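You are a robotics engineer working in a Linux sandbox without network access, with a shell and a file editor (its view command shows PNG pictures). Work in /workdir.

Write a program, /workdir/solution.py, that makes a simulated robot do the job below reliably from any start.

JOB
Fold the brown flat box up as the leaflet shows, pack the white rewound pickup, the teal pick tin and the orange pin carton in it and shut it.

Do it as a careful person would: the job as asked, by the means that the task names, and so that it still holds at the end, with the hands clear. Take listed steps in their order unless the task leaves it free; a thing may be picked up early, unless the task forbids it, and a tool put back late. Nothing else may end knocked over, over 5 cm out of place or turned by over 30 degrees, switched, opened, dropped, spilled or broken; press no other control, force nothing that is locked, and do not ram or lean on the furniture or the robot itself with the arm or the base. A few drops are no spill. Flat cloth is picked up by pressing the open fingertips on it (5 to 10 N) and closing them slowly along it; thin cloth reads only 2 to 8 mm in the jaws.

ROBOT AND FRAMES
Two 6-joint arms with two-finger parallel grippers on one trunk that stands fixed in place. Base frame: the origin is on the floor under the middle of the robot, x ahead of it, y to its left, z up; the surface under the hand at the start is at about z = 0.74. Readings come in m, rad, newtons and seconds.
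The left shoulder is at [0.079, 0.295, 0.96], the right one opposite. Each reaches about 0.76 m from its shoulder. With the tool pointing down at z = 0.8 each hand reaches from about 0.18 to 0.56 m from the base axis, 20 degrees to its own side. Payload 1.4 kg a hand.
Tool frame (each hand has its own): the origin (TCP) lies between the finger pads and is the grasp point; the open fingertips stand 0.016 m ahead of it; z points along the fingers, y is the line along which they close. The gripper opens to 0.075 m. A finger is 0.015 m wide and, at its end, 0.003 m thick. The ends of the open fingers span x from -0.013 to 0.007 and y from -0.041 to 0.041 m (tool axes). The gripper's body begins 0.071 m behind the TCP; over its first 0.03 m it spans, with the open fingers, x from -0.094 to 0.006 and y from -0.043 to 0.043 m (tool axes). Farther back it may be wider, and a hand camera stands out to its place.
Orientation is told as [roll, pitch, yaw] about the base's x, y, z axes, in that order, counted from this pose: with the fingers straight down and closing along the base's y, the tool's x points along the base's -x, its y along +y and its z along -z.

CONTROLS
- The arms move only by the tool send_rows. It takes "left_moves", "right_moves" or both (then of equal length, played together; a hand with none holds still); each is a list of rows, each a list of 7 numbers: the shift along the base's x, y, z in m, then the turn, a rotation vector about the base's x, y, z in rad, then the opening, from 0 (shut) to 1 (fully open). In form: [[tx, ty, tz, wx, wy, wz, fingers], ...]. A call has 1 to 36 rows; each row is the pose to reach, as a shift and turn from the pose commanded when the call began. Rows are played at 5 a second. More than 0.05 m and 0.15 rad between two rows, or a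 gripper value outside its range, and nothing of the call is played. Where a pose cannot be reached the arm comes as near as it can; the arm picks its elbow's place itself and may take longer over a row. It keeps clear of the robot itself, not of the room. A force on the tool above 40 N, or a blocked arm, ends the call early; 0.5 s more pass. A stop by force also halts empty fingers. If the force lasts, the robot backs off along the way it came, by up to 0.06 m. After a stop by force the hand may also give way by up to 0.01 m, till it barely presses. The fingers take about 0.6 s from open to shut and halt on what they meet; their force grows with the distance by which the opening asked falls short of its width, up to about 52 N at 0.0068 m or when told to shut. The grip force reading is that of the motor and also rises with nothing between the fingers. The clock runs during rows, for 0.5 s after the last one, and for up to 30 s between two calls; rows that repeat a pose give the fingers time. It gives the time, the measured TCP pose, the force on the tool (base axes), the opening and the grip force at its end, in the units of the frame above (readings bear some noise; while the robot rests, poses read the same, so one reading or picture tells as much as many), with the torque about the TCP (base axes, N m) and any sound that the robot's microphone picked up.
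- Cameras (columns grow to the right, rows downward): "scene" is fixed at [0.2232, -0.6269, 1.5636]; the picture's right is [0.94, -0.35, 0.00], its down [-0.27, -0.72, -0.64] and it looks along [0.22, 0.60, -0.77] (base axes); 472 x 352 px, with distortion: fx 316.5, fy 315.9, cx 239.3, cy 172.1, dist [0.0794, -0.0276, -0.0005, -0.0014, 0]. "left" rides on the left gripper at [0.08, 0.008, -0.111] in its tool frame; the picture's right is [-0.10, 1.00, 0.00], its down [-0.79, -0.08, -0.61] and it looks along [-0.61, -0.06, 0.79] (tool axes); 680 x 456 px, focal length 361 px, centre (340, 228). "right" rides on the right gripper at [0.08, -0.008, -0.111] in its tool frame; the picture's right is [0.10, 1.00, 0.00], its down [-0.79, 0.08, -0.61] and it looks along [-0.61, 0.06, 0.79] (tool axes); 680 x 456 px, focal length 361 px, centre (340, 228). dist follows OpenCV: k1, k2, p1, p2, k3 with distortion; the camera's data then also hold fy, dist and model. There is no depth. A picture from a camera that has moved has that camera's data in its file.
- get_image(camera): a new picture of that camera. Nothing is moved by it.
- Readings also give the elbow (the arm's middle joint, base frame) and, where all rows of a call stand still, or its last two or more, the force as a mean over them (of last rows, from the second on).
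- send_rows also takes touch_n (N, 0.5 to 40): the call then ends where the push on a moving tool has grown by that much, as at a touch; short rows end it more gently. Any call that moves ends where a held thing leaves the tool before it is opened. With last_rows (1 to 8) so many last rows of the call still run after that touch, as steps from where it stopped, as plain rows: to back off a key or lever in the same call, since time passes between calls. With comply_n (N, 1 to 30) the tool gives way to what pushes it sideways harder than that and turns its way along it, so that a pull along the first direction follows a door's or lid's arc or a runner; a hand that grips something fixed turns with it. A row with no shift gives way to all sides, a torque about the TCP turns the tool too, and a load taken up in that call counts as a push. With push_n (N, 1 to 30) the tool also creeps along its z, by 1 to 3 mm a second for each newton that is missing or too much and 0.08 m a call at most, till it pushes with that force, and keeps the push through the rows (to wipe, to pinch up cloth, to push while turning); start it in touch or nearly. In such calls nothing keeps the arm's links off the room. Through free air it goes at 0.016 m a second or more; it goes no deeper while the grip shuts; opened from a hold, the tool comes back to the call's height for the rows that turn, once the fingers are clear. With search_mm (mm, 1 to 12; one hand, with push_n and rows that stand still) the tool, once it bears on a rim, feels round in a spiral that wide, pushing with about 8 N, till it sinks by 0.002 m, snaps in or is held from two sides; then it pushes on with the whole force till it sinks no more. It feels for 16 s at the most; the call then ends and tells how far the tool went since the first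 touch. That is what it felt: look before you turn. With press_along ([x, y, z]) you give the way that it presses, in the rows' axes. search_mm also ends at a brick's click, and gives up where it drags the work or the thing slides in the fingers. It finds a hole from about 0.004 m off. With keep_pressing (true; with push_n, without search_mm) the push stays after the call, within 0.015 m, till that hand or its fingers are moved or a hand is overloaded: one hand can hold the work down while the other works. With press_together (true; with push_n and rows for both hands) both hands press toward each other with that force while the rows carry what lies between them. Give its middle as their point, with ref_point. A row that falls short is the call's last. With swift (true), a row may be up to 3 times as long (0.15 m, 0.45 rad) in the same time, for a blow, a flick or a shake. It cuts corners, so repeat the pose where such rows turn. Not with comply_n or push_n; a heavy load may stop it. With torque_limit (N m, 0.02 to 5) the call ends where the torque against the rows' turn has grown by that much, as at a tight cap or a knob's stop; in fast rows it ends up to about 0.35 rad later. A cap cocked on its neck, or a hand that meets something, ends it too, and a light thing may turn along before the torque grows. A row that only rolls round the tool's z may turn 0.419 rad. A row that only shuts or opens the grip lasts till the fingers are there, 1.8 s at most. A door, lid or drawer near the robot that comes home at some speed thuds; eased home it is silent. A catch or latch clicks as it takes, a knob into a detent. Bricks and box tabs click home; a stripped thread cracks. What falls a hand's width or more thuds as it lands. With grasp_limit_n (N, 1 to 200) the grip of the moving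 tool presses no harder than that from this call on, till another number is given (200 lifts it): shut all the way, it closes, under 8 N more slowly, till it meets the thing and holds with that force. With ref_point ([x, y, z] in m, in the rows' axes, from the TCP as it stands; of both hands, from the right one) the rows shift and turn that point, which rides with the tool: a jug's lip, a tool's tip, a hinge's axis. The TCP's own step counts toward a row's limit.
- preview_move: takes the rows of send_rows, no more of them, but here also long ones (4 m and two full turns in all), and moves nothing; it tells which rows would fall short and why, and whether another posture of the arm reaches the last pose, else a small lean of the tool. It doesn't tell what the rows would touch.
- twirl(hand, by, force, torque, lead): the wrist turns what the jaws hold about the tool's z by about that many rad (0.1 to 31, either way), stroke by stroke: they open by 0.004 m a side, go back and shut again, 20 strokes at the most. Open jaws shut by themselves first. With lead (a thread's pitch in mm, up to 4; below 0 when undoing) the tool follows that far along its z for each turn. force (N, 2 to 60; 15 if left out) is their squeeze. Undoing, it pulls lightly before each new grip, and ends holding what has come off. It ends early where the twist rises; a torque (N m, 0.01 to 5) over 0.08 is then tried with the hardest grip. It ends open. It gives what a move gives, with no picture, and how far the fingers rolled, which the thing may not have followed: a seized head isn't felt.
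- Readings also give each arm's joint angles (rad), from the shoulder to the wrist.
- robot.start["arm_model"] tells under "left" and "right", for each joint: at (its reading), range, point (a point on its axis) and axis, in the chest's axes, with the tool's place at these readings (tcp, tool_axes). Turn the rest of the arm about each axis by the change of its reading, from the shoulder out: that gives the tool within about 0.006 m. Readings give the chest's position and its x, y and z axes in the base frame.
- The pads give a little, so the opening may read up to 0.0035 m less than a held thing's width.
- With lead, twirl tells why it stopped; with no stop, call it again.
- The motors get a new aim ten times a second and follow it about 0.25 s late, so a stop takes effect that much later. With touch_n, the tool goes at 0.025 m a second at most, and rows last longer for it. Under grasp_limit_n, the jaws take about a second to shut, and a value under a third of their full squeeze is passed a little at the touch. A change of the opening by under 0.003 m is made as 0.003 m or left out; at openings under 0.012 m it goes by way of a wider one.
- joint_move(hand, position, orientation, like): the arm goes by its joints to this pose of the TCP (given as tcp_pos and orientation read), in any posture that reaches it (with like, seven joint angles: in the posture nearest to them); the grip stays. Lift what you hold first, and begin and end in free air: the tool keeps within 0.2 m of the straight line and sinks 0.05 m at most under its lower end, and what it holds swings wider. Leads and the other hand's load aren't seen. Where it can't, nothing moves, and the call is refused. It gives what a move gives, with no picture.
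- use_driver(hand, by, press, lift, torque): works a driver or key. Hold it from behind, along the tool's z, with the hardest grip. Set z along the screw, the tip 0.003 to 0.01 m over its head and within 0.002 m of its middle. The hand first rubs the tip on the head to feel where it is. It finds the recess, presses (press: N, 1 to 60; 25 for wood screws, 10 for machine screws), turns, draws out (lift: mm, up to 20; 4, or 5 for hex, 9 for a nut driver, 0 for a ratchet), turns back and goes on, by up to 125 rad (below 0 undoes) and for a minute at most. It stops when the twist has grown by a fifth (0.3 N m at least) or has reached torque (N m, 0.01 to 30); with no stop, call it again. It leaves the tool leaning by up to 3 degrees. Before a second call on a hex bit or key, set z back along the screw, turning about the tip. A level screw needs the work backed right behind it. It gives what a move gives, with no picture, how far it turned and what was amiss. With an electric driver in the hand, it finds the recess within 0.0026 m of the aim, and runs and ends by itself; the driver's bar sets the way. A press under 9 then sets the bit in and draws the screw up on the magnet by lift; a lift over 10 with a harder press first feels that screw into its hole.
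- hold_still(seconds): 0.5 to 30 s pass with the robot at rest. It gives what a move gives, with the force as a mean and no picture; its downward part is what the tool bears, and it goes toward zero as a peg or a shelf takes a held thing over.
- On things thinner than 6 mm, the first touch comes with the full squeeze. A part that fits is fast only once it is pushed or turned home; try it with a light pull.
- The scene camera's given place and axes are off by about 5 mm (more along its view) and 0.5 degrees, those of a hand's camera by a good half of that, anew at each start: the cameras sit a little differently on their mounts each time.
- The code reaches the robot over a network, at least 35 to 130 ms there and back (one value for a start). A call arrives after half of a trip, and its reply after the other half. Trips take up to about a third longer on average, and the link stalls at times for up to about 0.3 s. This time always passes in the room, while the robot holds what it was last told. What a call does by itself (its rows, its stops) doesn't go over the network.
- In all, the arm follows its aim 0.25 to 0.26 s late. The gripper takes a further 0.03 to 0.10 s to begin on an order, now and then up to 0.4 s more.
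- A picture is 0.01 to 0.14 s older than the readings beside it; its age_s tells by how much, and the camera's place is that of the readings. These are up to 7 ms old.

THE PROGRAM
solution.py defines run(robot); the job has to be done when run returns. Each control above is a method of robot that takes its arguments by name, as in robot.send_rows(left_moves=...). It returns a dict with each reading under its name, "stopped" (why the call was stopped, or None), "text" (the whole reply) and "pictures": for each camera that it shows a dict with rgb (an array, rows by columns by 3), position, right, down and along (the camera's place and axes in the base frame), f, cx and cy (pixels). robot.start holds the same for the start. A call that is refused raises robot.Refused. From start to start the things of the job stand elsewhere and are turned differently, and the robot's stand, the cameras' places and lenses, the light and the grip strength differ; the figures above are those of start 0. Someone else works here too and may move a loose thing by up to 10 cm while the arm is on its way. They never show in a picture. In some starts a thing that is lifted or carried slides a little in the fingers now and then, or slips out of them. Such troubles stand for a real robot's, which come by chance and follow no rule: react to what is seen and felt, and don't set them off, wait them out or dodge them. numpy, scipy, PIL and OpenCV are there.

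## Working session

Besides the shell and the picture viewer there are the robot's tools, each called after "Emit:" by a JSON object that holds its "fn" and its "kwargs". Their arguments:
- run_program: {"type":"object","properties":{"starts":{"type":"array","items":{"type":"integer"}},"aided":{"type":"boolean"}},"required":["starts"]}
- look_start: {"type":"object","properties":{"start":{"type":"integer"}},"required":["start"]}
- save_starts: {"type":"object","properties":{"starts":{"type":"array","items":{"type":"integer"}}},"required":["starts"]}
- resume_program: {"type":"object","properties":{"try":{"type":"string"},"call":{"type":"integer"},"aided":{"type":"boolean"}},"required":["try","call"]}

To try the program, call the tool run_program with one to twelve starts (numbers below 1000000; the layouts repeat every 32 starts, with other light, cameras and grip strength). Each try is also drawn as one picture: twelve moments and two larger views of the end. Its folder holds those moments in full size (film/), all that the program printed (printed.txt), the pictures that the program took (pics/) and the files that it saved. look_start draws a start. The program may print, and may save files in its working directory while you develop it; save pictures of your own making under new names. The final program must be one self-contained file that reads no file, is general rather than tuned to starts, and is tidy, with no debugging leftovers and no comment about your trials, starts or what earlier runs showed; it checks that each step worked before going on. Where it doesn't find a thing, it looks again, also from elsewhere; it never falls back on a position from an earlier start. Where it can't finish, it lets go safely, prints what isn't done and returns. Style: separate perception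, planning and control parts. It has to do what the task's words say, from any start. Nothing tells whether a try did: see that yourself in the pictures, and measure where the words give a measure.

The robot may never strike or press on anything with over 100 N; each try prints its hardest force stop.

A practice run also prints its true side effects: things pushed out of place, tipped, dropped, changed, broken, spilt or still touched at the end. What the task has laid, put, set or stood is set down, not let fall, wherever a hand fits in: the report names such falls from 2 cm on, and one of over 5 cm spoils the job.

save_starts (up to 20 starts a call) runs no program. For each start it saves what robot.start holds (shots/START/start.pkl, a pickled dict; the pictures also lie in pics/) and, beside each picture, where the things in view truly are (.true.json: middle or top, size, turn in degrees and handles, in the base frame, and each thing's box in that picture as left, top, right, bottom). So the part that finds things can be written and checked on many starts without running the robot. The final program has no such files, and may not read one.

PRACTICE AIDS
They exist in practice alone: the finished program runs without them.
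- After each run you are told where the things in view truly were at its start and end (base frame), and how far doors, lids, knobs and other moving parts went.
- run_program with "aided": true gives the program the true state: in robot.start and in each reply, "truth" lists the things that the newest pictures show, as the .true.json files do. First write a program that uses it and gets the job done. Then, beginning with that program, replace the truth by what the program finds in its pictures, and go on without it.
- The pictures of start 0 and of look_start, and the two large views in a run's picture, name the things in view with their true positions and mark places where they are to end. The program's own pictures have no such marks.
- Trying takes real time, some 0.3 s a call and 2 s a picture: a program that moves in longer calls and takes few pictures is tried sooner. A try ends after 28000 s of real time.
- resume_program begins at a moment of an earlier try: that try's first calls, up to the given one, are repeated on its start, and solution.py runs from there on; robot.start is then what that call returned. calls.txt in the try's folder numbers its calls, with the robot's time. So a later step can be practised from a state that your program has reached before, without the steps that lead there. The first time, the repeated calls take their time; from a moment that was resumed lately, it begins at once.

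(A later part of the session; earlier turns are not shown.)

```bash
cd /workdir; cat dev/p4_run.py | sed -n 381,760p
```

```text
        self.note("back", hand)  # DEV
        loose = ear_grip(upright, hand, 87, 24)
        rig.move(**{hand: [loose, loose, raised(loose, 55)]}, grip=FULL_GRIP)
        self.note("let go", hand)  # DEV

    def lift_front(self, hand):
        """Raises the front wall, its top and the inner wall as one, so that they stay about half way up."""
        site, held = self.sites("catch", hand)
        rig, arm, front, hold = self.rig, self.rig.arms[hand], Front(site, hand), Hold(held, OTHER[hand], "catch")
        first = self.angles.get("front", 0)
        if first < 7:
            self.meet_edge(hand, front, hold)
            first, up = 0, front.tip(arm)[2]
        else:
            up = -5
            start = front.caught(first, up, 0, 12)
            rig.move(**{hand: [raised(start, 80), start], hold.hand: hold.set_down()})
            rig.move(**{hand: [front.caught(first, up, 0, 2), front.caught(first, up)],
                        hold.hand: [hold.down(-0.5 * front.press * front.inward[:2])]}, step=0.008)
        self.note("hooked", hand)  # DEV
        rig.move(**{hand: [front.caught(angle, up) for angle in (*steps(first, first + 15, 3), *steps(first + 21, 86, 6))]})
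        self.note("up", hand)  # DEV
        if abs(front.gap(arm)) > 12:
            raise Setback("the finger lost the inner wall's edge")
        rig.wait(SET_TIME - 1)
        away = front.caught(48, up, 0, 14)
        rig.move(**{hand: [front.caught(angle, up, 5) for angle in (74, 62, 48)] + [front.caught(48, up, 0), away, raised(away, 70)],
                    hold.hand: [hold.down()]})
        rig.move(**{hold.hand: [hold.over(2), hold.over(90)]})
        self.stand_by(hold.hand)
        self.angles["front"] = 46

    def roll_front(self, hand):
        site, held = self.sites("roll", hand)
        rig, side, front, hold = self.rig, SIDE_OF[hand], Front(site, hand), Hold(held, OTHER[hand], "roll")
        first = min(self.angles["front"] - 6, 40)
        start = front.pushed_up(first)
        rig.move(**{hand: [raised(start, 85), start], hold.hand: hold.set_down()})
        rig.move(**{hand: [front.pushed_up(angle, np.interp(angle, [40, 75], [0, 2.5])) for angle in steps(first + 7, 88, 8)]
                    + [front.rolled(roll, 5) for roll in steps(10, 50, 10)]
                    + [front.rolled(roll, 6, 6) for roll in steps(60, 100, 10)]})
        self.note("rolled", hand)  # DEV
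        rig.move(**{hold.hand: [hold.over(2), hold.over(15), hold.over(55, (-side * 20, 14)), hold.over(80, (-side * 90, 24))]})
        rig.move(**{hand: [front.rolled(roll, 7, 2) for roll in steps(110, 130, 10)]})
        self.note("r130", hand)  # DEV
        self.ck("r130")  # DEV
        self.latch_front(hand, front)
        self.stand_by(hold.hand)
        self.angles.update(LATCHED)

    def latch_front(self, hand, front):
        """The jaws squeeze the tabs over their slots, then ease off while pressing down so that the tabs drop in."""
        rig, arm = self.rig, self.rig.arms[hand]
        rig.move(**{hand: [front.rolled(roll, 2, -2) for roll in steps(140, 160, 10)]})
        height, rig.heard = front.site.tip_of(arm)[2], []
        for _ in range(6):
            rig.move(**{hand: [front.astride(height + 2, 14), front.astride(height + 6, 0)]}, rest=4, grip=FULL_GRIP)
            heard = list(rig.heard); self.note("squeeze", hand); rig.heard = heard  # DEV
            for grip in (22, 15, 10) if arm.width < 10 * MM else ():
                if rig.clicks < 2:
                    rig.move(**{hand: [front.astride(height, 0, 20)]}, rest=3, grip=grip)
                    heard = list(rig.heard); self.note(f"latch {grip}", hand); rig.heard = heard  # DEV
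            if rig.clicks >= 2:
                break
        self.latched = rig.clicks >= 2
        rig.move(**{hand: [front.astride(height, 0), front.astride(height, 34), front.astride(height, 34), front.astride(70, 34)]},
                 grip=FULL_GRIP)
        self.note("front", hand)  # DEV
        if self.latched:
            rig.move(**{hand: [front.on_top(z) for z in (70, 70, 55, 45)] + [front.on_top(46, 22)]}, rest=2)
            self.note("seating", hand)  # DEV
            rig.move(**{hand: [front.on_top(46)]})
        rig.move(**{hand: [front.on_top(100)]})
        self.note("seated", hand)  # DEV

    def fold_back(self, hand):
        """Creases the back wall's foot and the lid's flap, while the other hand holds the front wall."""
        if self.angles.get("lid", 0) > 32:
            self.flatten_lid(hand)
        rig, holder, held = self.rig, OTHER[hand], self.sites("back", hand)[1]
        rig.move(**{holder: [clamp_way(held, holder, 100, 30), clamp_way(held, holder, 16, 30)]})
        rig.move(**{holder: [clamp_way(held, holder, 16, 0)]}, rest=2)
        rig.move(**{holder: [clamp_way(held, holder, 16, 0, 8)]})
        if "back" in self.lacking(hand, "back"):
            self.raise_back(hand, Lid(Site(self.box), hand))
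            self.inspect(hand, "back", self.doubts(hand, "back"))
        if "back" not in self.lacking(hand, "back"):
            self.crease_flap(hand, Lid(Site(self.box), hand))
        rig.move(**{holder: [clamp_way(held, holder, 16, width) for width in (0, 30, 30)] + [clamp_way(held, holder, 100, 30)]})
        self.stand_by(holder)

    def raise_back(self, hand, lid):
        rig, first = self.rig, self.angles.get("back", 0)
        rig.move(**{hand: [raised(lid.by_wing(first, 34), 80), lid.by_wing(first, 34)]})
        rig.move(**{hand: [lid.by_wing(first, 0)]}, rest=3, grip=14)
        self.note("wing held", hand)  # DEV
        rig.move(**{hand: [lid.by_wing(angle, 0, 3) for angle in steps(first + 6, 102, 6)]})
        self.note("up", hand)  # DEV
        rig.wait(SET_TIME)
        rig.move(**{hand: [lid.by_wing(angle, 0) for angle in steps(95, 62, 8)]})
        rig.move(**{hand: [lid.by_wing(62, 30), lid.by_wing(62, 30), lid.by_wing(62, 30, out=60)]}, grip=FULL_GRIP)
        self.note("let go", hand)  # DEV
        self.angles.update(back=46, lid=22 * self.lid_creased)

    def crease_flap(self, hand, lid):
        rig, back, bend, peak = self.rig, self.angles["back"], self.angles.get("lid", 0), lid.FLAP_PEAK
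        upright, rest = 90 - back - bend, 0.57 * peak
        rig.move(**{hand: [lid.by_flap(back, bend, upright + 20, 72, 70), lid.by_flap(back, bend, upright, 72, 45),
                           lid.by_flap(back, bend, upright, 72)]})
        rig.move(**{hand: [lid.by_flap(back, bend, upright, 0)]}, rest=4)
        self.note("pinched", hand)  # DEV
        if rig.arms[hand].width < 0.8 * MM:
            raise Setback("the jaws missed the flap")
        rig.move(**{hand: [lid.by_flap(np.interp(angle, [upright, peak], [back, back - 10]), bend, angle, 0)
                           for angle in steps(upright + 10, peak, 10)]})
        self.note("peak", hand)  # DEV
        rig.wait(3)
        rig.move(**{hand: [lid.by_flap(back, bend, rest, width) for width in (0, 20, 20)] + [lid.by_flap(back, bend, rest, 20, 60)]})
        self.note("flap", hand)  # DEV
        self.angles.update(back=back - 4, flap=rest)

    # ---- Packing

    def plan_packing(self, name):
        others = {other: place for other, place in self.items.items() if other != name}
        packing = Packing(Layout(self.chains, self.table, others), self.box, self.angles, name, self.items[name], self.packed)
        plan = packing.plan()
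        if plan is None:
            raise Blocked("no hand can take it from where it lies")
        return packing, *plan

    def pack(self, name):
        """Sets an item down in the box. One that has fallen in is taken up again for that, if a hand fits."""
        for attempt in range(ATTEMPTS):
            try:
                if attempt:
                    self.find(name)
                self.ck(f"{name}_{attempt}")  # DEV
                self.pick_and_put(name)
            except Blocked as trouble:
                print(f"{name}: {trouble}")
                if not over_floor(self.box, self.items[name][:3, 3]):
                    self.arrange(self.stages, berth=(attempt + 1) * 25 * MM)
            except Setback as trouble:
                print(f"{name}: {trouble}")
                self.note("setback", *HANDS)  # DEV
                self.withdraw()
                continue
            print("  in box", name, (inverse(self.box) @ self.items[name])[:2, 3] / MM)  # DEV
            if out_of_the_way(name, inverse(self.box) @ self.items[name]):
                self.packed[name] = inverse(self.box) @ self.items.pop(name)
                return
        raise GiveUp(f"the {name} can't be packed")

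    def pick_and_put(self, name):
        rig = self.rig
        packing, hand, width, pick, put, route = self.plan_packing(name)
        self.park(OTHER[hand])
        self.stand_by(hand)
        view = raised(backed_off(Way(pick), 95), 15).pose
        rig.fly({hand: Way(within_reach(self.chains[hand], view, parked(hand).pose), OPENING)}, rest=1)
        before = self.items[name]
        if not self.spot(name, [rig.look(hand)]) or np.linalg.norm((self.items[name] - before)[:2, 3]) > 25 * MM:
            raise Setback("it isn't where it was")
        print(name, hand, (self.items[name] - before)[:2, 3] / MM)  # DEV
        packing, hand, width, pick, put, route = self.plan_packing(name)
        arm, wide = rig.arms[hand], min(width + packing.pick_play, OPENING)
        rig.move(**{hand: [raised(Way(pick, wide), 70), raised(Way(pick, wide), 20)]})
        rig.move(**{hand: [Way(pick, wide)]}, step=0.008, rest=1)
        rig.move(**{hand: [Way(pick, 0.0)]}, rest=4, grip=18)
        self.note("picked", hand)  # DEV
        if not -5 * MM < arm.width - width < 3 * MM:
            raise Setback("the jaws didn't shut on it as they should")
        try:
            rig.move(**{hand: [Way(tool, 0.0) for tool in route]}, retries=0, rest=1)
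            self.note("over", hand)  # DEV
            rig.move(**{hand: [raised(Way(put, 0.0), 12)]}, step=0.015, retries=0)
        except Setback:
            self.put_back(hand, name, pick, route)
            raise
        rig.move(**{hand: [Way(put, 0.0, -2 * Z)]}, step=0.006, retries=0, rest=1)
        self.note("put", hand)  # DEV
        loose = Way(put, arm.width + packing.PUT_PLAY + 2 * MM)
        rig.move(**{hand: [loose, loose, loose, raised(loose, 25), raised(loose, 90)]}, step=0.02)
        self.items[name] = packing.slot
        if not self.spot(name, [self.inspect(hand, "side")]):
            self.find(name)
        self.note("packed", hand)  # DEV

    def put_back(self, hand, name, pick, route):
        """Sets an item that is still in the jaws down where it was. One that has slipped out is looked for below them."""
        rig, arm = self.rig, self.rig.arms[hand]
        rig.wait(1)
        if arm.width < 10 * MM:
            self.items[name] = on_table(*apply(arm.tool, TIP)[:2], 0.0)
            return
        rig.settle(hand)
        passed = min(range(len(route)), key=lambda index: np.linalg.norm((route[index] - arm.tool)[:2, 3]))
        rig.move(**{hand: [Way(tool, 0.0) for tool in (*route[passed::-1], pick)]}, step=0.015, retries=0, strict=False)

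    # ---- Shutting

    def hold_corner(self, hand):
        """The other hand presses on the box's front corner."""
        corner = Hold(self.sites("shut", hand)[1], OTHER[hand], "shut")
        self.rig.move(**{corner.hand: corner.set_down()})
        self.note("held", corner.hand)  # DEV
        if not corner.bears(self.rig.arms[corner.hand]):
            raise Setback("the holding fingers missed the box's corner")
        return corner

    def shut(self, hand):
        rig, lid, corner = self.rig, Lid(Site(self.box), hand), self.hold_corner(hand)
        back, bend, flap = self.angles["back"], self.angles["lid"], min(self.angles["flap"], 70)
        start = lid.pushed_over(back, bend, flap, gap=14)
        upright = min(bend + (90 - back) * (0.25 if bend < 10 else 0.55), 56)
        self.lid_creased = True
        rig.move(**{hand: [backed_off(start, 70), start]})
        rig.move(**{hand: [lid.pushed_over(angle, np.interp(angle, [back, 90], [bend, upright]), flap,
                                           np.interp(angle, [back, 90], [0, 2.3])) for angle in steps(back, 90, 7)],
                    corner.hand: [corner.down(), corner.down(), corner.down((0, 2))]})
        self.note("upright", hand, corner.hand)  # DEV
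        rig.move(**{hand: [lid.pushed_over(90, angle, flap, 2.3) for angle in steps(upright, 56, 6)],
                    corner.hand: [corner.down((0, 2))] * 3 + [corner.down()]}, rest=1)
        self.note("over", hand, corner.hand)  # DEV
        self.ck("over")  # DEV
        if not corner.bears(rig.arms[corner.hand]):
            raise Setback("the holding fingers slid off the box's corner")
        self.tuck(hand, lid, corner)
        self.stand_by(corner.hand)
        self.angles.update(back=88, lid=94, flap=86)

    def flatten_lid(self, hand):
        """Takes the crease out of a lid that has sprung open again, since it would close before the back wall is up."""
        rig, lid, corner = self.rig, Lid(Site(self.box), hand), self.hold_corner(hand)
        back, bend, flap = self.angles["back"], self.angles["lid"], self.angles["flap"]
        start = lid.pushed_back(back, bend, flap, gap=14)
        rig.move(**{hand: [backed_off(start, 60), start]
                    + [lid.pushed_back(back * share, bend * share, flap, 2) for share in steps(1, 0, 0.1)]
                    + [lid.pushed_back(0, 0, flap, 6)]})
        self.note("flat", hand)  # DEV
        rig.wait(SET_TIME)
        back_up = [lid.pushed_back(angle, angle, flap, gap=angle / 2) for angle in steps(0, 18, 6)]
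        rig.move(**{hand: back_up + [backed_off(back_up[-1], 70)]})
        rig.move(**{corner.hand: corner.lift_off(10, 50)})
        self.stand_by(corner.hand)
        self.note("let go", hand)  # DEV
        self.angles.update(back=8, lid=10)
        self.inspect(hand, "back")

    def dip_flap(self, hand, lid, angle, spot):
        """Bends the flap in with one fingertip till it is over the inside, and lowers it there. Gives the push that holds it.

        A fingertip too near the crease lets the flap come down on the front wall; one past its end catches it and jams.
        """
        rig, arm = self.rig, self.rig.arms[hand]
        rest, lever = min(self.angles["flap"], 70), 34.0
        for _ in range(4):
            inward = 1.5
            bending = [lid.tucking(spot, angle, flap, np.interp(flap, [rest, 118], [-1.4, inward]), lever)
                       for flap in steps(rest - 4, 118, 7)]
            rig.move(**{hand: bending}, step=0.01, grip=20)
            for lid_angle in (angle, angle, 64, 68, 72):
                self.note(f"bent {lid.lag(arm).round(1)} {inward:.1f}", hand)  # DEV
                inward = np.clip(inward + 0.25 * lid.lag(arm)[1], 0, 4)
                rig.move(**{hand: [lid.tucking(spot, lid_angle, 118, inward, np.interp(lid_angle, [60, 72], [lever, 28]))]})
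                if lid.lag(arm)[2] < -6:
                    break
            else:
                return inward
            self.note(f"blocked {lid.lag(arm).round(1)} {inward:.1f}", hand)  # DEV
            lever += -6 if lid_angle < 70 else 4
            rig.move(**{hand: bending[::-1]}, step=0.01)
        raise Setback("the flap doesn't go into the box")

    def tuck(self, hand, lid, corner):
        """Gets the flap into the box, draws the front finger out from behind it and presses the lid."""
        rig, arm = self.rig, self.rig.arms[hand]
        angle, spot = lid.touched(arm)
        inward = min(self.dip_flap(hand, lid, angle, spot), 1.5)
        self.note(f"dipped {lid.lag(arm).round(1)}", hand)  # DEV
        rig.move(**{hand: [lid.tucking(spot, 73, 118, inward)]})
        rig.move(**{corner.hand: corner.lift_off(10, 50)})
        rig.move(**{hand: [lid.tucking(spot, 76, 118, inward)]})
        self.note(f"low {lid.lag(arm).round(1)}", hand)  # DEV
        width = arm.grip * OPENING / MM
        rig.move(**{hand: [lid.pressed(spot, lid_angle, tilt, width + wider, (0, -4))
                           for lid_angle, tilt, wider in ((77, 18, 5), (79, 10, 11), (82, 3, 17))]}, step=0.01, swing=0.06)
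        self.note("peeled", hand)  # DEV
        rig.move(**{hand: [lid.pressed(spot, 86, -3, 62, (0, -4)), lid.pressed(spot, 90, -7, 62, (0, -10))]}, step=0.01)
        self.note("pressed", hand)  # DEV
        rig.wait(SET_TIME + 1)
        rest = lid.pressed(spot, 90, -7, 62)
        rig.move(**{hand: [rest, raised(rest, 12), raised(rest, 70)]}, step=0.01)
        self.note("shut", hand)  # DEV

    # ---- The whole job

    def begin(self):
        self.survey()
        first = self.own(self.layout.first_hand(self.box))
        self.stages = [(("side",), (first,)), (("side",), (OTHER[first],)),
                       *[(("front ear", "back ear"), (hand,)) for hand in HANDS], (("catch",), HANDS), (("roll",), HANDS),
                       *[(("wing",), (hand,)) for hand in HANDS], (("back",), HANDS), (("shut",), HANDS)]

    def next_stage(self):
        """Does the first stage that is left and looks whether it worked; if not, it stays first.

        Where either hand may do it, the other one takes over after three tries.
        """
        stage = (first, *_), ends = self.stages[0]
        step, tried, hand = "ears" if first == "front ear" else first, self.tried[stage], None
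        if len(tried) >= ATTEMPTS:
            raise GiveUp(f"the step '{step}' fails")
        if len(tried) >= 3:
            ends = (min(ends, key=tried.count),)
        try:
            for name in Packing.PLACES if step == "shut" else ():
                if name not in self.packed:
                    self.pack(name)
            hand = self.approach(step, ends, in_doubt=bool(tried))
            if not tried or self.lacking(hand, step):
                if self.undone_before(step):
                    self.stages.insert(0, ((self.undone_before(step),), HANDS))
                    return
                print(step, hand, len(tried))  # DEV
                self.ck(f"{step}{len(self.stages)}_{len(tried)}")  # DEV
                self.ACTIONS[step](self, hand)
                self.inspect(hand, step, self.doubts(hand, step))
            if self.lacking(hand, step):
                print(f"{step}: not yet as it should be: {', '.join(self.lacking(hand, step))}")
            else:
                self.stages.pop(0)
        except Setback as trouble:
            print(f"{step}: {trouble}")
            self.note("setback", *HANDS)  # DEV
            self.withdraw()
        tried.append(hand)

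    def undone_before(self, step):
        """The earlier step that a failed try at this one has undone, if any."""
        front, back, lid = (self.angles.get(name, 0) for name in ("front", "back", "lid"))
        if step == "roll" and front < 28:
            return "catch"
        if step == "shut" and back < 75 and (back < 26 or lid > 32):
            return "back"
        return None

    ACTIONS = {"side": lambda job, hand: job.fold_flap(hand, "side"), "ears": turn_ears, "catch": lift_front,
               "roll": roll_front, "wing": lambda job, hand: job.fold_flap(hand, "wing"), "back": fold_back, "shut": shut}

    def left_to_do(self):
        steps = [steps[0] for steps, _ in self.stages] if self.box is not None else ["all"]
        return ", ".join(steps + [f"pack the {name}" for name in ITEMS if name not in self.packed])

    def finish(self):
        """Takes the hands clear of everything."""
        if self.box is not None:
            self.withdraw()
        self.rig.move(**{hand: [parked(hand)] for hand in HANDS}, step=0.04, strict=False)


def run(robot):
    job = Job(robot)
    try:
        job.begin()
        while job.stages:
            job.next_stage()
        print("The box is folded, packed and shut.")
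    except (GiveUp, Setback, robot.Refused) as trouble:
        print(f"Giving up: {trouble}. Not done: {job.left_to_do()}.")
    job.finish()
```

```bash
cd /workdir; cat dev/p2_ctl.py
```

```text
from p1_vis import *  # DEV
# ============================================================================
# Control
# ============================================================================

OPENING = 75 * MM
TIP = np.array([1.5, 0, 16]) * MM
LET_GO, OUT_OF_REACH = "left the tool", "out of reach"


class GiveUp(Exception):
    """The job can't go on."""


class Setback(Exception):
    """A step went wrong in a way that may be put right."""


class Blocked(Exception):
    """No way to take an item is clear."""


class Arm:
    """One arm: what it was told, what it reads, and how its true pose differs from that."""

    FLEX = np.array([0.0, 0.0007, 0.0042, 0.017, 0.008, 0.0])
    STIFFNESS = np.array([300.0, 200.0, 200.0, 17.0, 13.3, 11.5])
    FRICTION = np.array([1.0, 1.0, 0.8, 0.07, 0.03, 0.05])

    def __init__(self, start, hand):
        self.hand = hand
        self.chain = Chain(start, hand)
        self.offsets = np.zeros(6)
        self.mount = np.zeros(6)
        self.grip = min(1.0, start[hand + "_width"] / OPENING)
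        self.update(start)
        self.told = self.read
        self.aim, self.effort = self.read, np.zeros(3)
        self.adrift = False

    def update(self, reply):
        orientation = Rotation.from_euler("xyz", reply[self.hand + "_orientation"]).as_matrix()
        self.read = pose(reply[self.hand + "_tcp_pos"], orientation @ TOOL_DOWN)
        self.joints = self.chain.solve(self.read, np.array(reply[self.hand + "_joint angles"])[Chain.JOINTS])[0]
        self.width = reply[self.hand + "_width"]
        self.force = np.array(reply[self.hand + "_force"])

    def bend(self, joints, offsets=None):
        """By how much the true joint angles exceed the read ones."""
        tool, points, axes = self.chain.links(joints)
        centres = np.array([(points[1] + points[2]) / 2, 0.375 * points[2] + 0.625 * points[3],
                            apply(tool, [-0.04, 0, -0.13])])
        weights = np.array([(14, 16, 12), (14, 16, 12), (0, 16, 12), (0, 0, 12), (0, 0, 12), (0, 0, 12)])
        torques = -np.cross(axes, weights @ centres - weights.sum(1)[:, None] * points)[:, 2]
        return (self.offsets if offsets is None else offsets) + self.FLEX * torques

    def true_tool(self, joints, offsets=None):
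        return self.chain.forward(joints + self.bend(joints, offsets))

    def true_camera(self, shot, offsets=None, mount=None):
        on_tool = inverse(self.chain.forward(shot.joints)) @ shot.told
        return nudged(self.true_tool(shot.joints, offsets) @ on_tool, self.mount if mount is None else mount)

    @property
    def tool(self):
        """Where the tool truly is."""
        return self.true_tool(self.joints)

    @property
    def way(self):
        """The waypoint that it was last given."""
        return Way(self.aim, self.grip * OPENING, self.effort)

    def rest_here(self, adrift=False):
        self.told, self.aim, self.effort, self.adrift = self.read, self.tool, np.zeros(3), adrift

    def levers(self, joints):
        """The torque in each joint for a force at the fingertips."""
        tool, points, axes = self.chain.links(joints)
        return np.cross(axes, apply(tool, TIP) - points)

    @property
    def push(self):
        """The force with which the fingertips push, judged by how far the joints trail their aims."""
        torques = (self.chain.solve(self.told, self.joints)[0] - self.joints) * self.STIFFNESS
        return np.linalg.lstsq(self.levers(self.joints) / self.FRICTION[:, None], torques / self.FRICTION, None)[0]

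    def order_for(self, way, joints):
        """The pose to tell so that the tool pushes with a waypoint's effort at its true pose.

        Also gives the joint angles there, and by how much the arm falls short of it.
        """
        bend = self.bend(joints)
        true, miss = self.chain.solve(way.pose, joints + bend)
        joints = true - self.bend(true - bend)
        told = joints + self.levers(joints) @ way.effort / self.STIFFNESS
        order = self.chain.forward(told)
        shift = self.chain.way_off_chest(order, way.width)
        return pose(shift) @ order, joints, miss + max(0.0, -self.chain.margin(told)) * 0.2 + np.linalg.norm(shift)

    def adopt(self, offsets, mount):
        """Takes on calibrated joint offsets and a camera mount."""
        self.offsets, self.mount = offsets, mount
        self.aim = self.true_tool(self.chain.solve(self.told, self.joints)[0])
        near = self.chain.solve(hand_pose((0.25, 0.55 * self.chain.points[0, 1], TABLE_Z)), self.joints)[0]
        self.chain.drift = apply(self.true_tool(near), -0.08 * Z) - apply(self.chain.forward(near), -0.08 * Z)


class Rig:
    """The two arms and the cameras."""

    def __init__(self, robot):
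        self.robot = robot
        self.arms = {hand: Arm(robot.start, hand) for hand in HANDS}
        self.reply = robot.start
        self.heard = []

    def take(self, reply):
        self.reply = reply
        for arm in self.arms.values():
            arm.update(reply)
        self.heard += [line for line in reply["text"].splitlines() if "sound" in line or "click" in line]

    @property
    def clicks(self):
        return "".join(self.heard).count("click")

    def shot_of(self, camera, picture):
        if camera not in self.arms:
            return Shot(picture)
        shot = Shot(picture, camera, self.arms[camera].joints)
        shot.camera = self.arms[camera].true_camera(shot)
        shot.hide_gripper(self.arms[camera].read, self.arms[camera].width)
        return shot

    def look(self, camera):
        return self.shot_of(camera, self.robot.get_image(camera=camera)["pictures"][camera])

    def wait(self, seconds=0.5):
        self.take(self.robot.hold_still(seconds=seconds))

    def move(self, step=0.03, swing=0.12, rest=0, grip=None, retries=3, strict=True, **paths):
        """Takes the hands through lists of waypoints, in step with each other, with a limit on the grip (N).

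        Card that slides out of the jaws stops a call too; the move then goes on, up to so many retries.
        Any other stop, or a pose out of reach, is a setback if the move is strict.
        """
        now = {hand: self.arms[hand].way for hand in paths}
        pushing = {hand: [arm.way] for hand, arm in self.arms.items() if arm.effort.any()}
        rows = {hand: [] for hand in paths}
        for index in range(max(map(len, paths.values()))):
            goals = {hand: path[index].after(now[hand]) if index < len(path) else now[hand]
                     for hand, path in paths.items()}
            count = max(now[hand].rows_to(goals[hand], step, swing) for hand in paths)
            for hand in paths:
                rows[hand] += [now[hand].toward(goals[hand], k / count) for k in range(1, count + 1)]
            now = goals
        rows = {hand: ways + ways[-1:] * rest for hand, ways in rows.items()}
        orders = {hand: self.orders(hand, ways, strict) for hand, ways in rows.items()}
        for first in range(0, len(next(iter(orders.values()))), 36):
            stopped, row = self.send({hand: order[first:first + 36] for hand, order in orders.items()}, grip)
            if stopped and LET_GO in stopped and retries:
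                print("   resumed", first + row)  # DEV
                left_over = {hand: ways[first + row:] for hand, ways in rows.items()}
                return self.move(step, swing, 0, grip, retries - 1, strict, **{**pushing, **left_over})
            if stopped and strict:
                raise Setback(stopped)
            if stopped:
                return

    def fly(self, goals, **options):
        """Takes each hand to one waypoint through free air."""
        paths = {hand: unwinding(self.arms[hand].chain, self.arms[hand].aim, goal) for hand, goal in goals.items()}
        self.move(**paths, step=0.04, **options)
        self.settle(*goals)

    def orders(self, hand, ways, strict):
        arm, joints, result = self.arms[hand], self.arms[hand].joints, []
        for way in ways:
            order, joints, miss = arm.order_for(way, joints)
            if miss > way.leeway and strict:
                raise Setback(f"the {hand} hand is {OUT_OF_REACH} at {np.round(way.pose[:3, 3], 3)}")
            result.append((order, way))
        return result

    def send(self, orders, grip):
        """Plays rows. Gives why they were cut short, or None, and the last row that was begun."""
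        arguments = {"grasp_limit_n": grip} if grip else {}
        for hand, order in orders.items():
            told = self.arms[hand].told
            arguments[hand + "_moves"] = [[*map(float, goal[:3, 3] - told[:3, 3]),
                                           *map(float, turn_vector(goal[:3, :3] @ told[:3, :3].T)),
                                           float(np.clip(way.width / OPENING, 0, 1))] for goal, way in order]
        self.take(self.robot.send_rows(**arguments))
        short = [line for line in self.reply["text"].splitlines() if OUT_OF_REACH in line]
        stopped = self.reply["stopped"] or "".join(short) or None
        named = re.search(r"row (\d+)", stopped or "")
        for hand, order in orders.items():
            arm = self.arms[hand]
            row = min(int(named[1]), len(order)) - 1 if named else len(order) - 1
            arm.told, way = order[row]
            arm.aim, arm.grip, arm.effort = way.pose, way.width / OPENING, way.effort
        for hand in HANDS if self.reply["stopped"] else orders if short else ():
            self.arms[hand].rest_here(adrift=True)
        return stopped, row

    def settle(self, *hands):
        """After a stop an arm's commanded pose is known only roughly. In free air it gets a new one: the pose that it has."""
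        for hand, arm in self.arms.items():
            if arm.adrift and hand in hands:
                self.take(self.robot.joint_move(hand=hand, position=list(self.reply[hand + "_tcp_pos"]),
                                                orientation=list(self.reply[hand + "_orientation"]),
                                                like=list(self.reply[hand + "_joint angles"])))
                arm.rest_here()


class Way:
    """A waypoint: the tool's true pose, its opening and the force that it pushes with. None keeps a value."""

    def __init__(self, pose=None, width=None, effort=(0.0, 0.0, 0.0)):
        self.pose, self.width, self.effort = pose, width, np.array(effort, float)

    @property
    def leeway(self):
        """By how much the hand may fall short of it: more in the air above the box than at work."""
        return 30 * MM if apply(self.pose, TIP)[2] > TABLE_Z + 0.065 and not self.effort.any() else 8 * MM

    def after(self, last):
        return Way(last.pose if self.pose is None else self.pose, last.width if self.width is None else self.width,
                   self.effort)

    def toward(self, goal, share):
        return Way(blend(self.pose, goal.pose, share), self.width + share * (goal.width - self.width),
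                   self.effort + share * (goal.effort - self.effort))

    def strained(self):
        """About the pose that the soft arm has to be told for this."""
        wrist = apply(self.pose, (-0.044, 0, -0.2))
        swing = np.cross(apply(self.pose, TIP) - wrist, self.effort) / 14
        return pose(self.effort * [1.2, 1.2, 0.6] * MM) @ about(wrist, swing) @ self.pose

    def rows_to(self, goal, step, swing):
        force = np.linalg.norm(goal.effort - self.effort)
        shift = np.linalg.norm(goal.pose[:3, 3] - self.pose[:3, 3])
        angle = np.linalg.norm(turn_vector(goal.pose[:3, :3] @ self.pose[:3, :3].T))
        return int(np.ceil(max(1, shift / step + force / 15, force / 4, angle / swing + force / 8,
                               abs(goal.width - self.width) / (0.35 * OPENING)) - 1e-3))


def hand_pose(tip, yaw=0.0, lean=(0.0, 0.0), finger=0.0):
    """The tool's pose with a fingertip at a point.

    The hand is turned by yaw, and then its top leans over by the vector lean (rad) about that fingertip.
    finger is the tip's place along the closing line.
    """
    rotation = turn(np.cross(Z, [*lean, 0.0])) @ turn(yaw * Z) @ TOOL_DOWN
    return pose(np.asarray(tip) - rotation @ (TIP + finger * Y), rotation)


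def unwinding(chain, start, goal):
    """The way to a waypoint, on which the wrist doesn't turn through the end of its range."""
    def roll(tool):
        outward = tool[:2, 3] - chain.points[0, :2]
        return wrap(yaw_of(tool) + np.pi - np.arctan2(outward[1], outward[0]))

    change = roll(goal.pose) - roll(start)
    halfway = pose((start + goal.pose)[:3, 3] / 2 + 0.02 * Z, turn((yaw_of(start) + np.pi + change / 2) * Z) @ TOOL_DOWN)
    return [Way(halfway, goal.width), goal] if abs(change) > 2.4 else [goal]


def calibrate(rig, fits):
    """Fits both arms' joint offsets and camera mounts to views of the blank and of the open fingers.

    Gives the blank's pose, or None if the views are too few or disagree, as when it was moved in between.
    """
    mounts = []
    for hand, arm in rig.arms.items():
        shots = [fit.shot for fit in fits if fit.shot.hand == hand]
        if len(shots) < 4:
            return None
        mounts.append(MountFit(shots, inverse(arm.chain.forward(shots[0].joints)) @ shots[0].told, OPENING))
    print("mounts", [round(float(m.share), 2) for m in mounts])  # DEV
    guess = fits[0].box
    start = np.array([*guess[:2, 3], yaw_of(guess)])
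    spread = np.r_[[0.015, 0.015, 0.03, 0.06, 0.06, 0.06], MountFit.SPREAD]
    slack = np.diag(np.r_[[0.003] * 3, [0.0007] * 3] ** 2)
    weights = [np.linalg.cholesky(np.linalg.inv(np.linalg.inv(fit.information) + slack)).T for fit in fits]

    def split(x):
        return dict(zip(HANDS, x[:24].reshape(2, 12) * spread)), on_table(*(start + 0.02 * x[24:]))

    def residuals(x):
        errors, box = split(x)
        result = [np.r_[error[:6] / spread[:6], 0.7 * mount.weight @ (error[6:] - mount.change)]
                  for error, mount in zip(errors.values(), mounts)]
        for fit, weight in zip(fits, weights):
            error = errors[fit.shot.hand]
            seen = rig.arms[fit.shot.hand].true_camera(fit.shot, error[:6], error[6:]) @ fit.view
            gap = inverse(box) @ seen
            result.append(weight @ np.r_[turn_vector(gap[:3, :3]), gap[:3, 3]])
        return np.concatenate(result)

    first = np.concatenate([np.r_[np.zeros(6), mount.change] / spread for mount in mounts] + [np.zeros(3)])
    solution = least_squares(residuals, first, loss="soft_l1", f_scale=2.0, max_nfev=20)
    errors, box = split(solution.x)
    print("misfits", np.abs(solution.fun[24:]).reshape(-1, 6).max(1))  # DEV
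    if np.abs(solution.fun[24:]).max() > 8:
        return None
    for hand, error in errors.items():
        rig.arms[hand].adopt(error[:6], error[6:])
    return box
```

```bash
cd /workdir; cat tmp/wg1.py; echo ------; cat tmp/wg3.py; echo -----; cat dev/h.py; echo ------; cat tmp/sol_res.py; echo -----; cat tmp/sol_full.py; echo ----; cat dev/fake.py; echo ----; cat dev/clear.py
```

```text
import sys; sys.path.insert(0,'/workdir/dev')
from p3_job import *
import pickle
np.set_printoptions(precision=0,suppress=True,linewidth=200)
st=pickle.load(open('/workdir/shots/0/start.pkl','rb'))
ch={h:Chain(st,h) for h in HANDS}
def tool(hand,back,wing,asl,r=27.5,y=171,over=0):
    side=SIDE_OF[hand]; name=hand+' wing'
    f=panel_frames({'back':back*DEG,name:wing*DEG})[name]
    c,s=cos_sin(asl); a,l=np.array([side*c,-s,0]),-np.array([side*s,c,0])
    R=np.c_[a,np.cross(l,a),l]
    T=f@pose(np.array([side*(92+r),y,1.5])*MM-R@TIP,R)
    return about(apply(T,TIP),over*DEG*X)@T
boxes=[(.371,.068,-69),(.368,.072,-98),(.359,-.023,-103),(.303,.084,-107),(.385,.053,-84),(.353,-.051,-104),(.38,-.017,-70),(.326,.056,-79),(.407,-.051,-99),(.339,.129,-109),(.39,-.032,-76)]
B=np.array([on_table(x,y,w*DEG) for x,y,w in boxes])
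if __name__=='__main__':
  for hand in HANDS:
    print(hand)
    for nm,T in [('b46 w0',tool(hand,46,0,35)),('b46 w25',tool(hand,46,25,35)),('b46 w0 over15',tool(hand,46,0,35,over=15)),('b46 w0 over30',tool(hand,46,0,35,over=30)),('b46 w85',tool(hand,46,85,35))]+[(f'b{b} w{w}',tool(hand,b,w,35)) for b in (60,75,88) for w in (0,90,155)]:
        print(f'{nm:14}',ch[hand].slack(B@T)/MM)
------
import sys; sys.path.insert(0,'/workdir/tmp')
from wg1 import *
yaws=np.arange(-120,-59,5)
print('yaw',yaws)
for hand in ('left',):
  for x,y in ((.30,.08),(.36,.0),(.36,.1),(.41,-.05)):
    B=np.array([on_table(x,y,w*DEG) for w in yaws]); print(hand,x,y)
    for nm,T in [('appr a10 o42',tool(hand,46,0,10,over=42)),('appr a10 o60',tool(hand,46,0,10,over=60)),('appr a35 o60',tool(hand,46,0,35,over=60)),('b88 w0',tool(hand,88,0,35))]+[(f'b{b} a{a} w{w}',tool(hand,b,w,a)) for b,a,w in ((88,35,155),(96,35,155),(96,25,155),(96,45,155),(96,35,130))]:
        print(f'  {nm:14}',np.minimum(ch[hand].slack(B@T)/MM,99))
-----
"""experiment harness"""
from p2_ctl import *
import pickle,os,time,sys
from collections import Counter
np.set_printoptions(precision=1,suppress=True,linewidth=220)
SIGN={'left':1,'right':-1}
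class Log:
    def __init__(s,robot): s.r=robot; s.start=robot.start; s.Refused=robot.Refused; s.log=[('start',{},robot.start)]; s.n=0; s.truth={}; s.eat(robot.start)
    def eat(s,o):
        s.fresh={t['name'].replace('brown flat box','').strip():t for t in o.get('truth') or []}; s.truth.update(s.fresh)
    def __getattr__(s,n):
        def f(**k):
            o=getattr(s.r,n)(**k); s.log.append((n,k,o)); s.n+=1; s.eat(o); return o
        return f
    def save(s): pickle.dump(s.log,open('log.pkl','wb'))
SHORT={'left side':'LS','right side':'RS','left front ear':'lfe','right front ear':'rfe','left back ear':'lbe','right back ear':'rbe','front wall':'FW','wall top':'top','inner wall':'IW','back wall':'BW','lid':'lid','lid flap':'flap','left lid wing':'lw','right lid wing':'rw'}
HIDE=set(); RECS=[]
def ck(rig,name,**extra):
    pickle.dump(dict(n=rig.robot.n,arms=rig.arms,extra=extra),open(f'ck_{name}.pkl','wb')); open('cks.txt','a').write(f'{name} {rig.robot.n}\n')
def restore(robot,run,name):
    d=pickle.load(open(f'/workdir/runs/{run}/ck_{name}.pkl','rb')); rig=Rig.__new__(Rig); rig.robot=robot; rig.arms=d['arms']; rig.heard=[]; rig.reply=robot.start; robot.n=d['n']
    for a in rig.arms.values():
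        if not hasattr(a.chain,'drift'): aim=a.aim; a.adopt(a.offsets,a.mount); a.aim=aim
        if not hasattr(a,'effort'): a.effort=np.zeros(3); a.aim=a.true_tool(a.chain.solve(a.told,a.joints)[0])
    return rig,d['extra']
def rep(rig,B,tag='',hands=HANDS):
    f=rig.robot.fresh; s=f'[{rig.robot.n}] {tag}: '+' '.join(f"{v}={f[k]['now']:.0f}" for k,v in SHORT.items() if k in f and abs(f[k]['now'])>.5 and v not in HIDE)
    if '' in f: b=f['']; s+=f" box{(np.array(b['centre'])*1000).round().astype(int).tolist()} {b['yaw']:.0f} t{b['tilt']}"
    for h in hands:
        a=rig.arms[h]; s+=f" |{h[0]} tip{(apply(inverse(B)@a.tool,TIP)*1000).round(1).tolist()} P{(a.push@B[:3,:3]).round(1).tolist()} w{a.width*1000:.0f}"
    if rig.reply['stopped']: s+=' STOP '+rig.reply['stopped']
    if rig.heard: s+=' '+str(rig.heard); rig.heard=[]
    print(s)
def park(h): return hand_pose((.27,SIGN[h]*.33,.96),-SIGN[h]*.3)
def views(h,c):
    s=SIGN[h]
    return [hand_pose((c[0]-.03,c[1]+s*.10,.89),-s*.9,(0,s*.15)),hand_pose((c[0]-.07,c[1]+s*.03,.92),0),hand_pose((c[0]-.06,c[1]+s*.03,.87),-s*.3,(-.35,0)),hand_pose((c[0]-.04,c[1]-s*.04,.87),s*.7,(0,s*.3))]
def hp(B,tip,yaw=0,lean=(0,0),finger=0):
    """box frame, mm & degrees; yaw 0 = slanted edge toward lid"""
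    return B@hand_pose(np.array(tip)*MM,(yaw+90)*DEG,np.array(lean)*DEG,finger*MM)
def W(B,tip,yaw=0,lean=(0,0),f=(0,0,0),w=0,finger=0):
    return Way(hp(B,tip,yaw,lean,finger),None if w is None else w*MM,B[:3,:3]@np.array(f,float))
def main(go):
    def run(robot):
        robot=Log(robot); out=sys.stdout; sys.stdout=open('log.txt','w',buffering=1)
        try: go(robot)
        except (GiveUp,Setback) as e: print('GIVEUP',e)
        finally:
            robot.save(); sys.stdout=out; print(open('log.txt').read().splitlines()[-1][:150])
    return run
NAMES={'left side':'left side','right side':'right side','left front ear':'left front ear','right front ear':'right front ear','left back ear':'left back ear','right back ear':'right back ear','front':'front wall','top':'wall top','inner':'inner wall','back':'back wall','lid':'lid','flap':'lid flap','left wing':'left lid wing','right wing':'right lid wing'}
def true_angles(robot): return {k:robot.truth[v]['now']*DEG for k,v in NAMES.items() if v in robot.truth}
def refit(rig,h,B,angles,loose,spread=(.02,.02,.04,.005,.005,.002)):
    s=rig.look(h); f=BoxFit(s,B,{k:v*DEG for k,v in angles.items()},np.array(spread),{k:v*DEG for k,v in loose.items()},spans=(20,14,9,6,4,3))
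    t=rig.robot.truth['']; Bn=on_table(*f.box[:2,3],yaw_of(f.box))
    print(f'  fit n{f.count} s{f.share:.2f}',(f.box[:3,3]*1000).round(1),round(yaw_of(f.box)/DEG,1),'true',t['centre'],t['yaw'],{k:round(f.angles[k]/DEG) for k in loose})
    return Bn,f
def devjob(robot,run=None,name=None):
    import p4_run
    class J(p4_run.Job):
        def note(s,tag,*hands): rep(s.rig,s.box,f"{s.rig.reply.get('time',0):.0f}s {tag}",hands)
        def ck(s,name): ck(s.rig,name,B=s.box,state={k:v for k,v in s.__dict__.items() if k!='rig'})
        def record(s,step,loose,doubts,fit):
            r=s.rig.robot; tr={k:round(v/DEG) for k,v in true_angles(r).items()}; t=r.truth.get('')
            RECS.append(dict(i=len(r.log)-1,step=step,box=s.box,angles=dict(s.angles),loose=loose,doubts=doubts,truth=tr,tbox=t and truebox(r),hand=fit.shot.hand,arm=pickle.dumps(s.rig.arms[fit.shot.hand])))
            pickle.dump(RECS,open('recs.pkl','wb'))
            off=(apply(inverse(s.box),fit.box[:3,3])/MM).round(1).tolist()
            print(f'  [{r.n}] fit {step} {fit.shot.hand[0]} n{fit.count} s{fit.share:.2f} d{off} {wrap(yaw_of(fit.box)-yaw_of(s.box))/DEG:.1f}',
                  ' '.join(f"{SHORT[NAMES[k]]}{'?' if k in doubts else ''}={fit.angles[k]/DEG:.0f}/{tr.get(k)}" for k in dict.fromkeys([*doubts,*loose]) if k in doubts or abs(fit.angles[k]/DEG-tr.get(k,0))>5))
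    j=J(robot)
    if run:
        j.rig,e=restore(robot,run,name); j.__dict__.update(e.get('state',{})); j.box=e['B']
    return j

def truebox(robot):
    t=robot.truth['']; return on_table(t['centre'][0],t['centre'][1],t['yaw']*DEG)

FRONT_DONE={'left side':90,'right side':90,'left front ear':90,'right front ear':90,'left back ear':84,'right back ear':84,'front':89.5,'top':81,'inner':98}

def logged_shots(run,ckname='cal'):
    log=pickle.load(open(f'/workdir/runs/{run}/log.pkl','rb')); d=pickle.load(open(f'/workdir/runs/{run}/ck_{ckname}.pkl','rb'))
    rig=Rig.__new__(Rig); rig.arms=d['arms']; rig.heard=[]; out=[]
    for n,k,o in log[1:]:
        if n=='get_image':
            if k['camera']!='scene': out.append(rig.shot_of(k['camera'],o['pictures'][k['camera']]))
        elif 'left_tcp_pos' in o: rig.take(o)
    return rig,out,d['extra']['B']
------
import sys; sys.path.insert(0,'/workdir/dev')
from h import *
import p4_run
RUN,CK,N='096_start52','wing3_0',1
@main
def run(robot):
    j=devjob(robot,RUN,CK); n=len(j.stages)
    step=CK.rstrip('0123456789_'); hand=open(f'/workdir/runs/{RUN}/log.txt').read()
    while j.stages and len(j.stages)>n-N: j.next_stage()
    print('DONE')
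-----
import sys; sys.path.insert(0,'/workdir/dev')
from h import *
import p4_run

@main
def run(robot):
    j=devjob(robot); j.begin(); j.ck('s0')
    while j.stages: j.next_stage()
    j.finish(); j.note('end')
    print('DONE')
----
"""offline robot that tracks its aims perfectly; checks reach and clearances"""
from synth import *
import p4_run
class FakeRig(Rig):
    def __init__(s,start):
        s.arms={h:Arm(start,h) for h in HANDS}; s.heard=[]; s.t=0; s.worst={}; s.reply={'stopped':None}; s.job=None
        for a in s.arms.values(): a.aim=a.tool
    def wait(s,seconds=.5): s.t+=seconds
    def look(s,c): return None
    def settle(s,*h): pass
    def send(s,orders,grip):
        n=len(next(iter(orders.values()))); s.t+=n*.2+.7; j=s.job
        if grip==22: s.heard=['click click']
        if j: lay=j.layout; bp=box_points(j.angles,4); tree=cKDTree(apply(j.box,bp))
        for i in range(n):
            for h,o in orders.items():
                a=s.arms[h]; told,way=o[i]
                if np.linalg.norm(told[:3,3]-a.told[:3,3])>.05: s.worst['ROW']=-1
                if np.linalg.norm(turn_vector(told[:3,:3]@a.told[:3,:3].T))>.15: s.worst['TURN']=-1
                a.joints=a.order_for(way,a.joints)[1]; a.told=told; a.aim=way.pose; a.grip=way.width/OPENING; a.effort=way.effort; a.width=max(way.width,.001) if grip!=18 else s.job.w
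                s.low(h[0]+'sl',a.chain.slack(way.pose,way.width)*1000+8)
                if j:
                    P=hand_points(a.width); s.low(h[0]+'room',lay.room(way.pose[None],P)[0]*1000+6)
                    s.low(h[0]+'body',tree.query(apply(way.pose,P[P[:,2]<-.045]),distance_upper_bound=.03)[0].min()*1000)
            P={h:apply(a.aim,hand_points(a.grip*OPENING)) for h,a in s.arms.items()}
            s.low('hands',cKDTree(P['left']).query(P['right'],distance_upper_bound=.03)[0].min()*1000)
        return None,n-1
    def low(s,k,v): s.worst[k]=min(s.worst.get(k,99),v)
def fakejob(k):
    st=pickle.load(open(f'/workdir/shots/{k}/start.pkl','rb')); lay,B=synth(k)
    class J(p4_run.Job):
        def __init__(s): s.rig=FakeRig(st); s.chains=lay.chains; s.box=B; s.angles={}; s.lines=[]; s.table=lay.table; s.items={n:tpose(L[k][f]) for n,f in FULL.items()}; s.packed={}; s.latched=s.lid_creased=False; s.tried=defaultdict(list); s.stages=[]
        def survey(s): s.rig.move(**{h:[parked(h)] for h in HANDS}); s.rig.worst={}; s.rig.t=40; s.rig.job=s
        def inspect(s,hand,step,doubts=None): s.rig.fly({hand:box_view(s.chains[hand],hand,s.box,p4_run.VIEWS[step])}); s.note('view '+step,hand)
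        def plan_packing(s,name): r=super().plan_packing(name); s.w=r[2]; return r
        def meet_edge(s,h,p,hold): s.touch_mat(h,p,hold); s.rig.move(**{h:[p.sliding(0,0,p.press,9),p.sliding(0,0,p.press,3)]})
        def withdraw(s): raise GiveUp('setback '+s.out.getvalue().splitlines()[-1])
        def spot(s,*a): return True
        def ck(s,n): s.note(n); s.lines.append('\n   '+n) if s.lines and s.lines[-1][0]!='\n' else 0
        def carry(s,goal,hand): s.lines.append(f'>{hand[0]}{fmt(goal)}'); super().carry(goal,hand)
        def note(s,tag,*h):
            bad={k:round(v) for k,v in s.rig.worst.items() if v<8}; s.rig.worst={}
            if tag in('picked','over','lifted','turned','down') or tag[:5]=='drawn': bad={k:v for k,v in bad.items() if k[1:] not in('room','body')}
            if bad: s.lines.append(f'{tag}/{h[0][0] if h else ""}{bad}'.replace("'",''))
    return J()
if __name__=='__main__':
    import io,contextlib
    p4_run.sight=lambda *a:[]
    for k in map(int,sys.argv[1:]):
        j=fakejob(k)
        j.out=io.StringIO()
        with contextlib.redirect_stdout(j.out):
            try:
                j.begin()
                while j.stages: j.next_stage()
            except GiveUp as e: j.lines.append(f'GIVEUP {e} at {j.stages[0]}')
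        print(k,round(j.rig.t),' '.join(l for l in j.lines if l[0]!='\n'),flush=True)
----
from p3_job import *
from scipy.spatial import cKDTree
def boxpts(lo,hi,st=.005):
    g=[np.linspace(a,b,max(2,int((b-a)/st)+1)) for a,b in zip(lo,hi)]; P=np.stack(np.meshgrid(*g,indexing='ij'),-1)
    m=np.ones(P.shape[:3],bool); m[1:-1,1:-1,1:-1]=False; return P[m]
a=np.arange(0,6.28,.2)
CYL=np.array([[-.044+.034*np.cos(t),.034*np.sin(t),z] for t in a for z in np.arange(-.26,-.10,.008)])
BODY=np.r_[boxpts((-.094,-.055,-.101),(.006,.055,-.071)),CYL,boxpts((-.02,-.015,-.15),(.08,.015,-.125))]
def hand_pts(hand,w):
    c=np.array([.08,.008*(1 if hand=='left' else -1),-.111]); R=turn(-.66*Y)
    cam=boxpts((-.021,-.021,-.023),(.021,.021,.003))@R.T+c
    return np.r_[finger_edges(w),boxpts((-.098,-w/2-.027,-.071),(.007,w/2+.027,-.05)),BODY,cam]
def panel_pts(name):
    o=PANELS[name].outline; lo,hi=o.min(0),o.max(0); g=np.stack(np.meshgrid(np.linspace(lo[0],hi[0],int((hi[0]-lo[0])/.003)+2),np.linspace(lo[1],hi[1],int((hi[1]-lo[1])/.003)+2)),-1).reshape(-1,2)
    c=o.mean(0); g=g[within(c+(o-c)*1.001,g)]; return np.c_[g,0*g[:,0]+.0015]
PP={n:panel_pts(n) for n in PANELS}
def clear(B,angles,ways,skip=()):
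    """ways {hand:Way}; prints clearances mm"""
    P={h:apply(w.pose,hand_pts(h,w.width or 0)) for h,w in ways.items()}; out={}
    T={h:cKDTree(p) for h,p in P.items()}
    if len(P)==2: out['hands']=T['left'].query(P['right'])[0].min()
    F=panel_frames({k:v*DEG for k,v in angles.items()})
    for h in P:
        d={n:T[h].query(apply(B@F[n],PP[n]))[0].min()-.0015 for n in PANELS if (h,n) not in skip}
        n=min(d,key=d.get); out[h[0]+':'+n]=d[n]
        out[h[0]+'z']=P[h][len(finger_edges()):,2].min()-TABLE_Z
    return {k:round(v*1000) for k,v in out.items()}
```

```bash
cd /workdir; ls start0/pics; ls runs | tail -40; cat tmp/short.sh tmp/sh2.sh; cat dev/base.py | sed -n 1,70p
```

```text
000_left.json
000_left.png
000_right.json
000_right.png
000_scene.json
000_scene.png
089_start55
089_start56
089_start59
089_start60
089_start61
089_start62
089_start63
089_start65
089_start83
090_start40
090_start47
090_start52
090_start83
091_start40
092_start40
092_start41
092_start42
093_start40
093_start41
094_start41
095_start40
095_start41
096_start40
096_start46
096_start52
096_start56
097_start52
098_start52
099_start100
099_start102
099_start104
099_start107
099_start110
099_start113
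099_start116
099_start118
099_start120
099_start123
099_start126
099_start97
#!/bin/bash
# usage: short.sh run pattern
f=/workdir/runs/$1/log.txt; [ -f $f ] || f=/workdir/runs/$1/printed.txt
sed -E 's/ (LS|RS)=(89|9[0-3]) / /g; s/ (LS|RS)=(89|9[0-3]) / /g; s/ (lfe|rfe|lbe|rbe)=(8[0-9]|90)\b//g; s/ box\[[^]]*\] -?[0-9]+ t0//' $f | grep -E "${2:-.}" | cut -c1-${3:-170}
#!/bin/bash
# usage: sh2.sh run from-pattern nlines width
sed -n "/$2/,\$p" /workdir/runs/$1/log.txt | head -${3:-30} | sed -E 's/ (LS|RS)=(89|9[0-3]) / /g; s/ (LS|RS)=(89|9[0-3]) / /g; s/ (lfe|rfe|lbe|rbe)=(8[0-9]|90|-4[0-9]|-3[89])\b//g; s/ FW=(89|90)//; s/ box\[[^]]*\] -?[0-9]+ t0//; s/, /,/g; s/tip//g' | cut -c1-${4:-150}
import numpy as np, pickle, os
from scipy.spatial.transform import Rotation as Rot
np.set_printoptions(precision=4,suppress=True,linewidth=200)
R0=np.diag([-1.,1,-1])
def rpy2R(o): return Rot.from_euler('xyz',o).as_matrix()@R0
def R2rpy(R): return Rot.from_matrix(R@R0).as_euler('xyz')
def rv(v): return Rot.from_rotvec(v).as_matrix()
def Rz(a): return rv([0,0,a])
def Ry(a): return rv([0,a,0])
def Rx(a): return rv([a,0,0])
def logR(R): return Rot.from_matrix(R).as_rotvec()
class Log:
    """wraps robot, keeps all replies"""
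    def __init__(s,robot): s.r=robot; s.start=robot.start; s.Refused=robot.Refused; s.log=[('start',{},robot.start)]
    def __getattr__(s,n):
        def f(**k):
            o=getattr(s.r,n)(**k); s.log.append((n,k,o)); return o
        return f
    def save(s): pickle.dump(s.log,open('log.pkl','wb'))

class Kin:
    def __init__(s,start,hand):
        m=start['arm_model'][hand]; k=[0,1,3,4,5,6]
        s.at=np.array(m['at'])[k]; s.rng=np.array(m['range'])[k]
        c=np.array(start['chest position'])
        s.pt=np.array(m['point'])[k]+c; ax=np.array(m['axis'])[k]; s.ax=ax/np.linalg.norm(ax,axis=1)[:,None]
        s.tcp=np.array(m['tcp'])+c; s.R=Rot.from_matrix(np.array(m['tool_axes']).T).as_matrix()
        s.K=np.array([[[0,-a[2],a[1]],[a[2],0,-a[0]],[-a[1],a[0],0]] for a in s.ax]); s.K2=s.K@s.K
    def fk(s,q,full=False):
        R=np.eye(3); t=np.zeros(3); P=[];A=[]
        for i in range(6):
            P.append(R@s.pt[i]+t); A.append(R@s.ax[i])
            d=q[i]-s.at[i]; Ri=np.eye(3)+np.sin(d)*s.K[i]+(1-np.cos(d))*s.K2[i]
            t=t+R@(s.pt[i]-Ri@s.pt[i]); R=R@Ri
        p=R@s.tcp+t
        if full: return p,R@s.R,np.array(P),np.array(A)
        return p,R@s.R
    def jac(s,q):
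        p,R,P,A=s.fk(q,True); return np.vstack([np.cross(A,p-P).T,A.T])
    def ik(s,p,R,q0=None,it=40):
        q=(s.at if q0 is None else np.array(q0)).copy()
        for _ in range(it):
            pp,RR,P,A=s.fk(q,True); e=np.r_[p-pp,0.2*logR(R@RR.T)]
            if np.abs(e).max()<1e-5: break
            J=np.vstack([np.cross(A,pp-P).T,0.2*A.T])
            dq=np.linalg.solve(J.T@J+1e-5*np.eye(6),J.T@e); m=np.abs(dq).max()
            q=np.clip(q+dq*min(1,0.4/m),s.rng[:,0],s.rng[:,1])
        return q,np.linalg.norm(e)
    def margin(s,q): return np.minimum(q-s.rng[:,0],s.rng[:,1]-q).min()
def q6(a): return np.array(a)[[0,1,3,4,5,6]]

def camR(p): 
    return Rot.from_matrix(np.array([p['right'],p['down'],p['along']],float).T).as_matrix()
def proj(p,X):
    c=(np.asarray(X,float)-p['position'])@camR(p); x=c[...,:2]/c[...,2:]
    if 'dist' in p:
        k1,k2,p1,p2,k3=p['dist']; r2=(x**2).sum(-1); a,b=x[...,0],x[...,1]; g=1+k1*r2+k2*r2**2+k3*r2**3
        x=np.stack([a*g+2*p1*a*b+p2*(r2+2*a*a),b*g+p1*(r2+2*b*b)+2*p2*a*b],-1)
    return x*[p['f'],p.get('fy',p['f'])]+[p['cx'],p['cy']]
def shots(L,cam):
    last=L[0][2]; out=[]
    for n,k,o in L:
        if 'left_tcp_pos' in o: last=o
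        if cam in (o.get('pictures') or {}): out.append((o['pictures'][cam],last))
    return out
```

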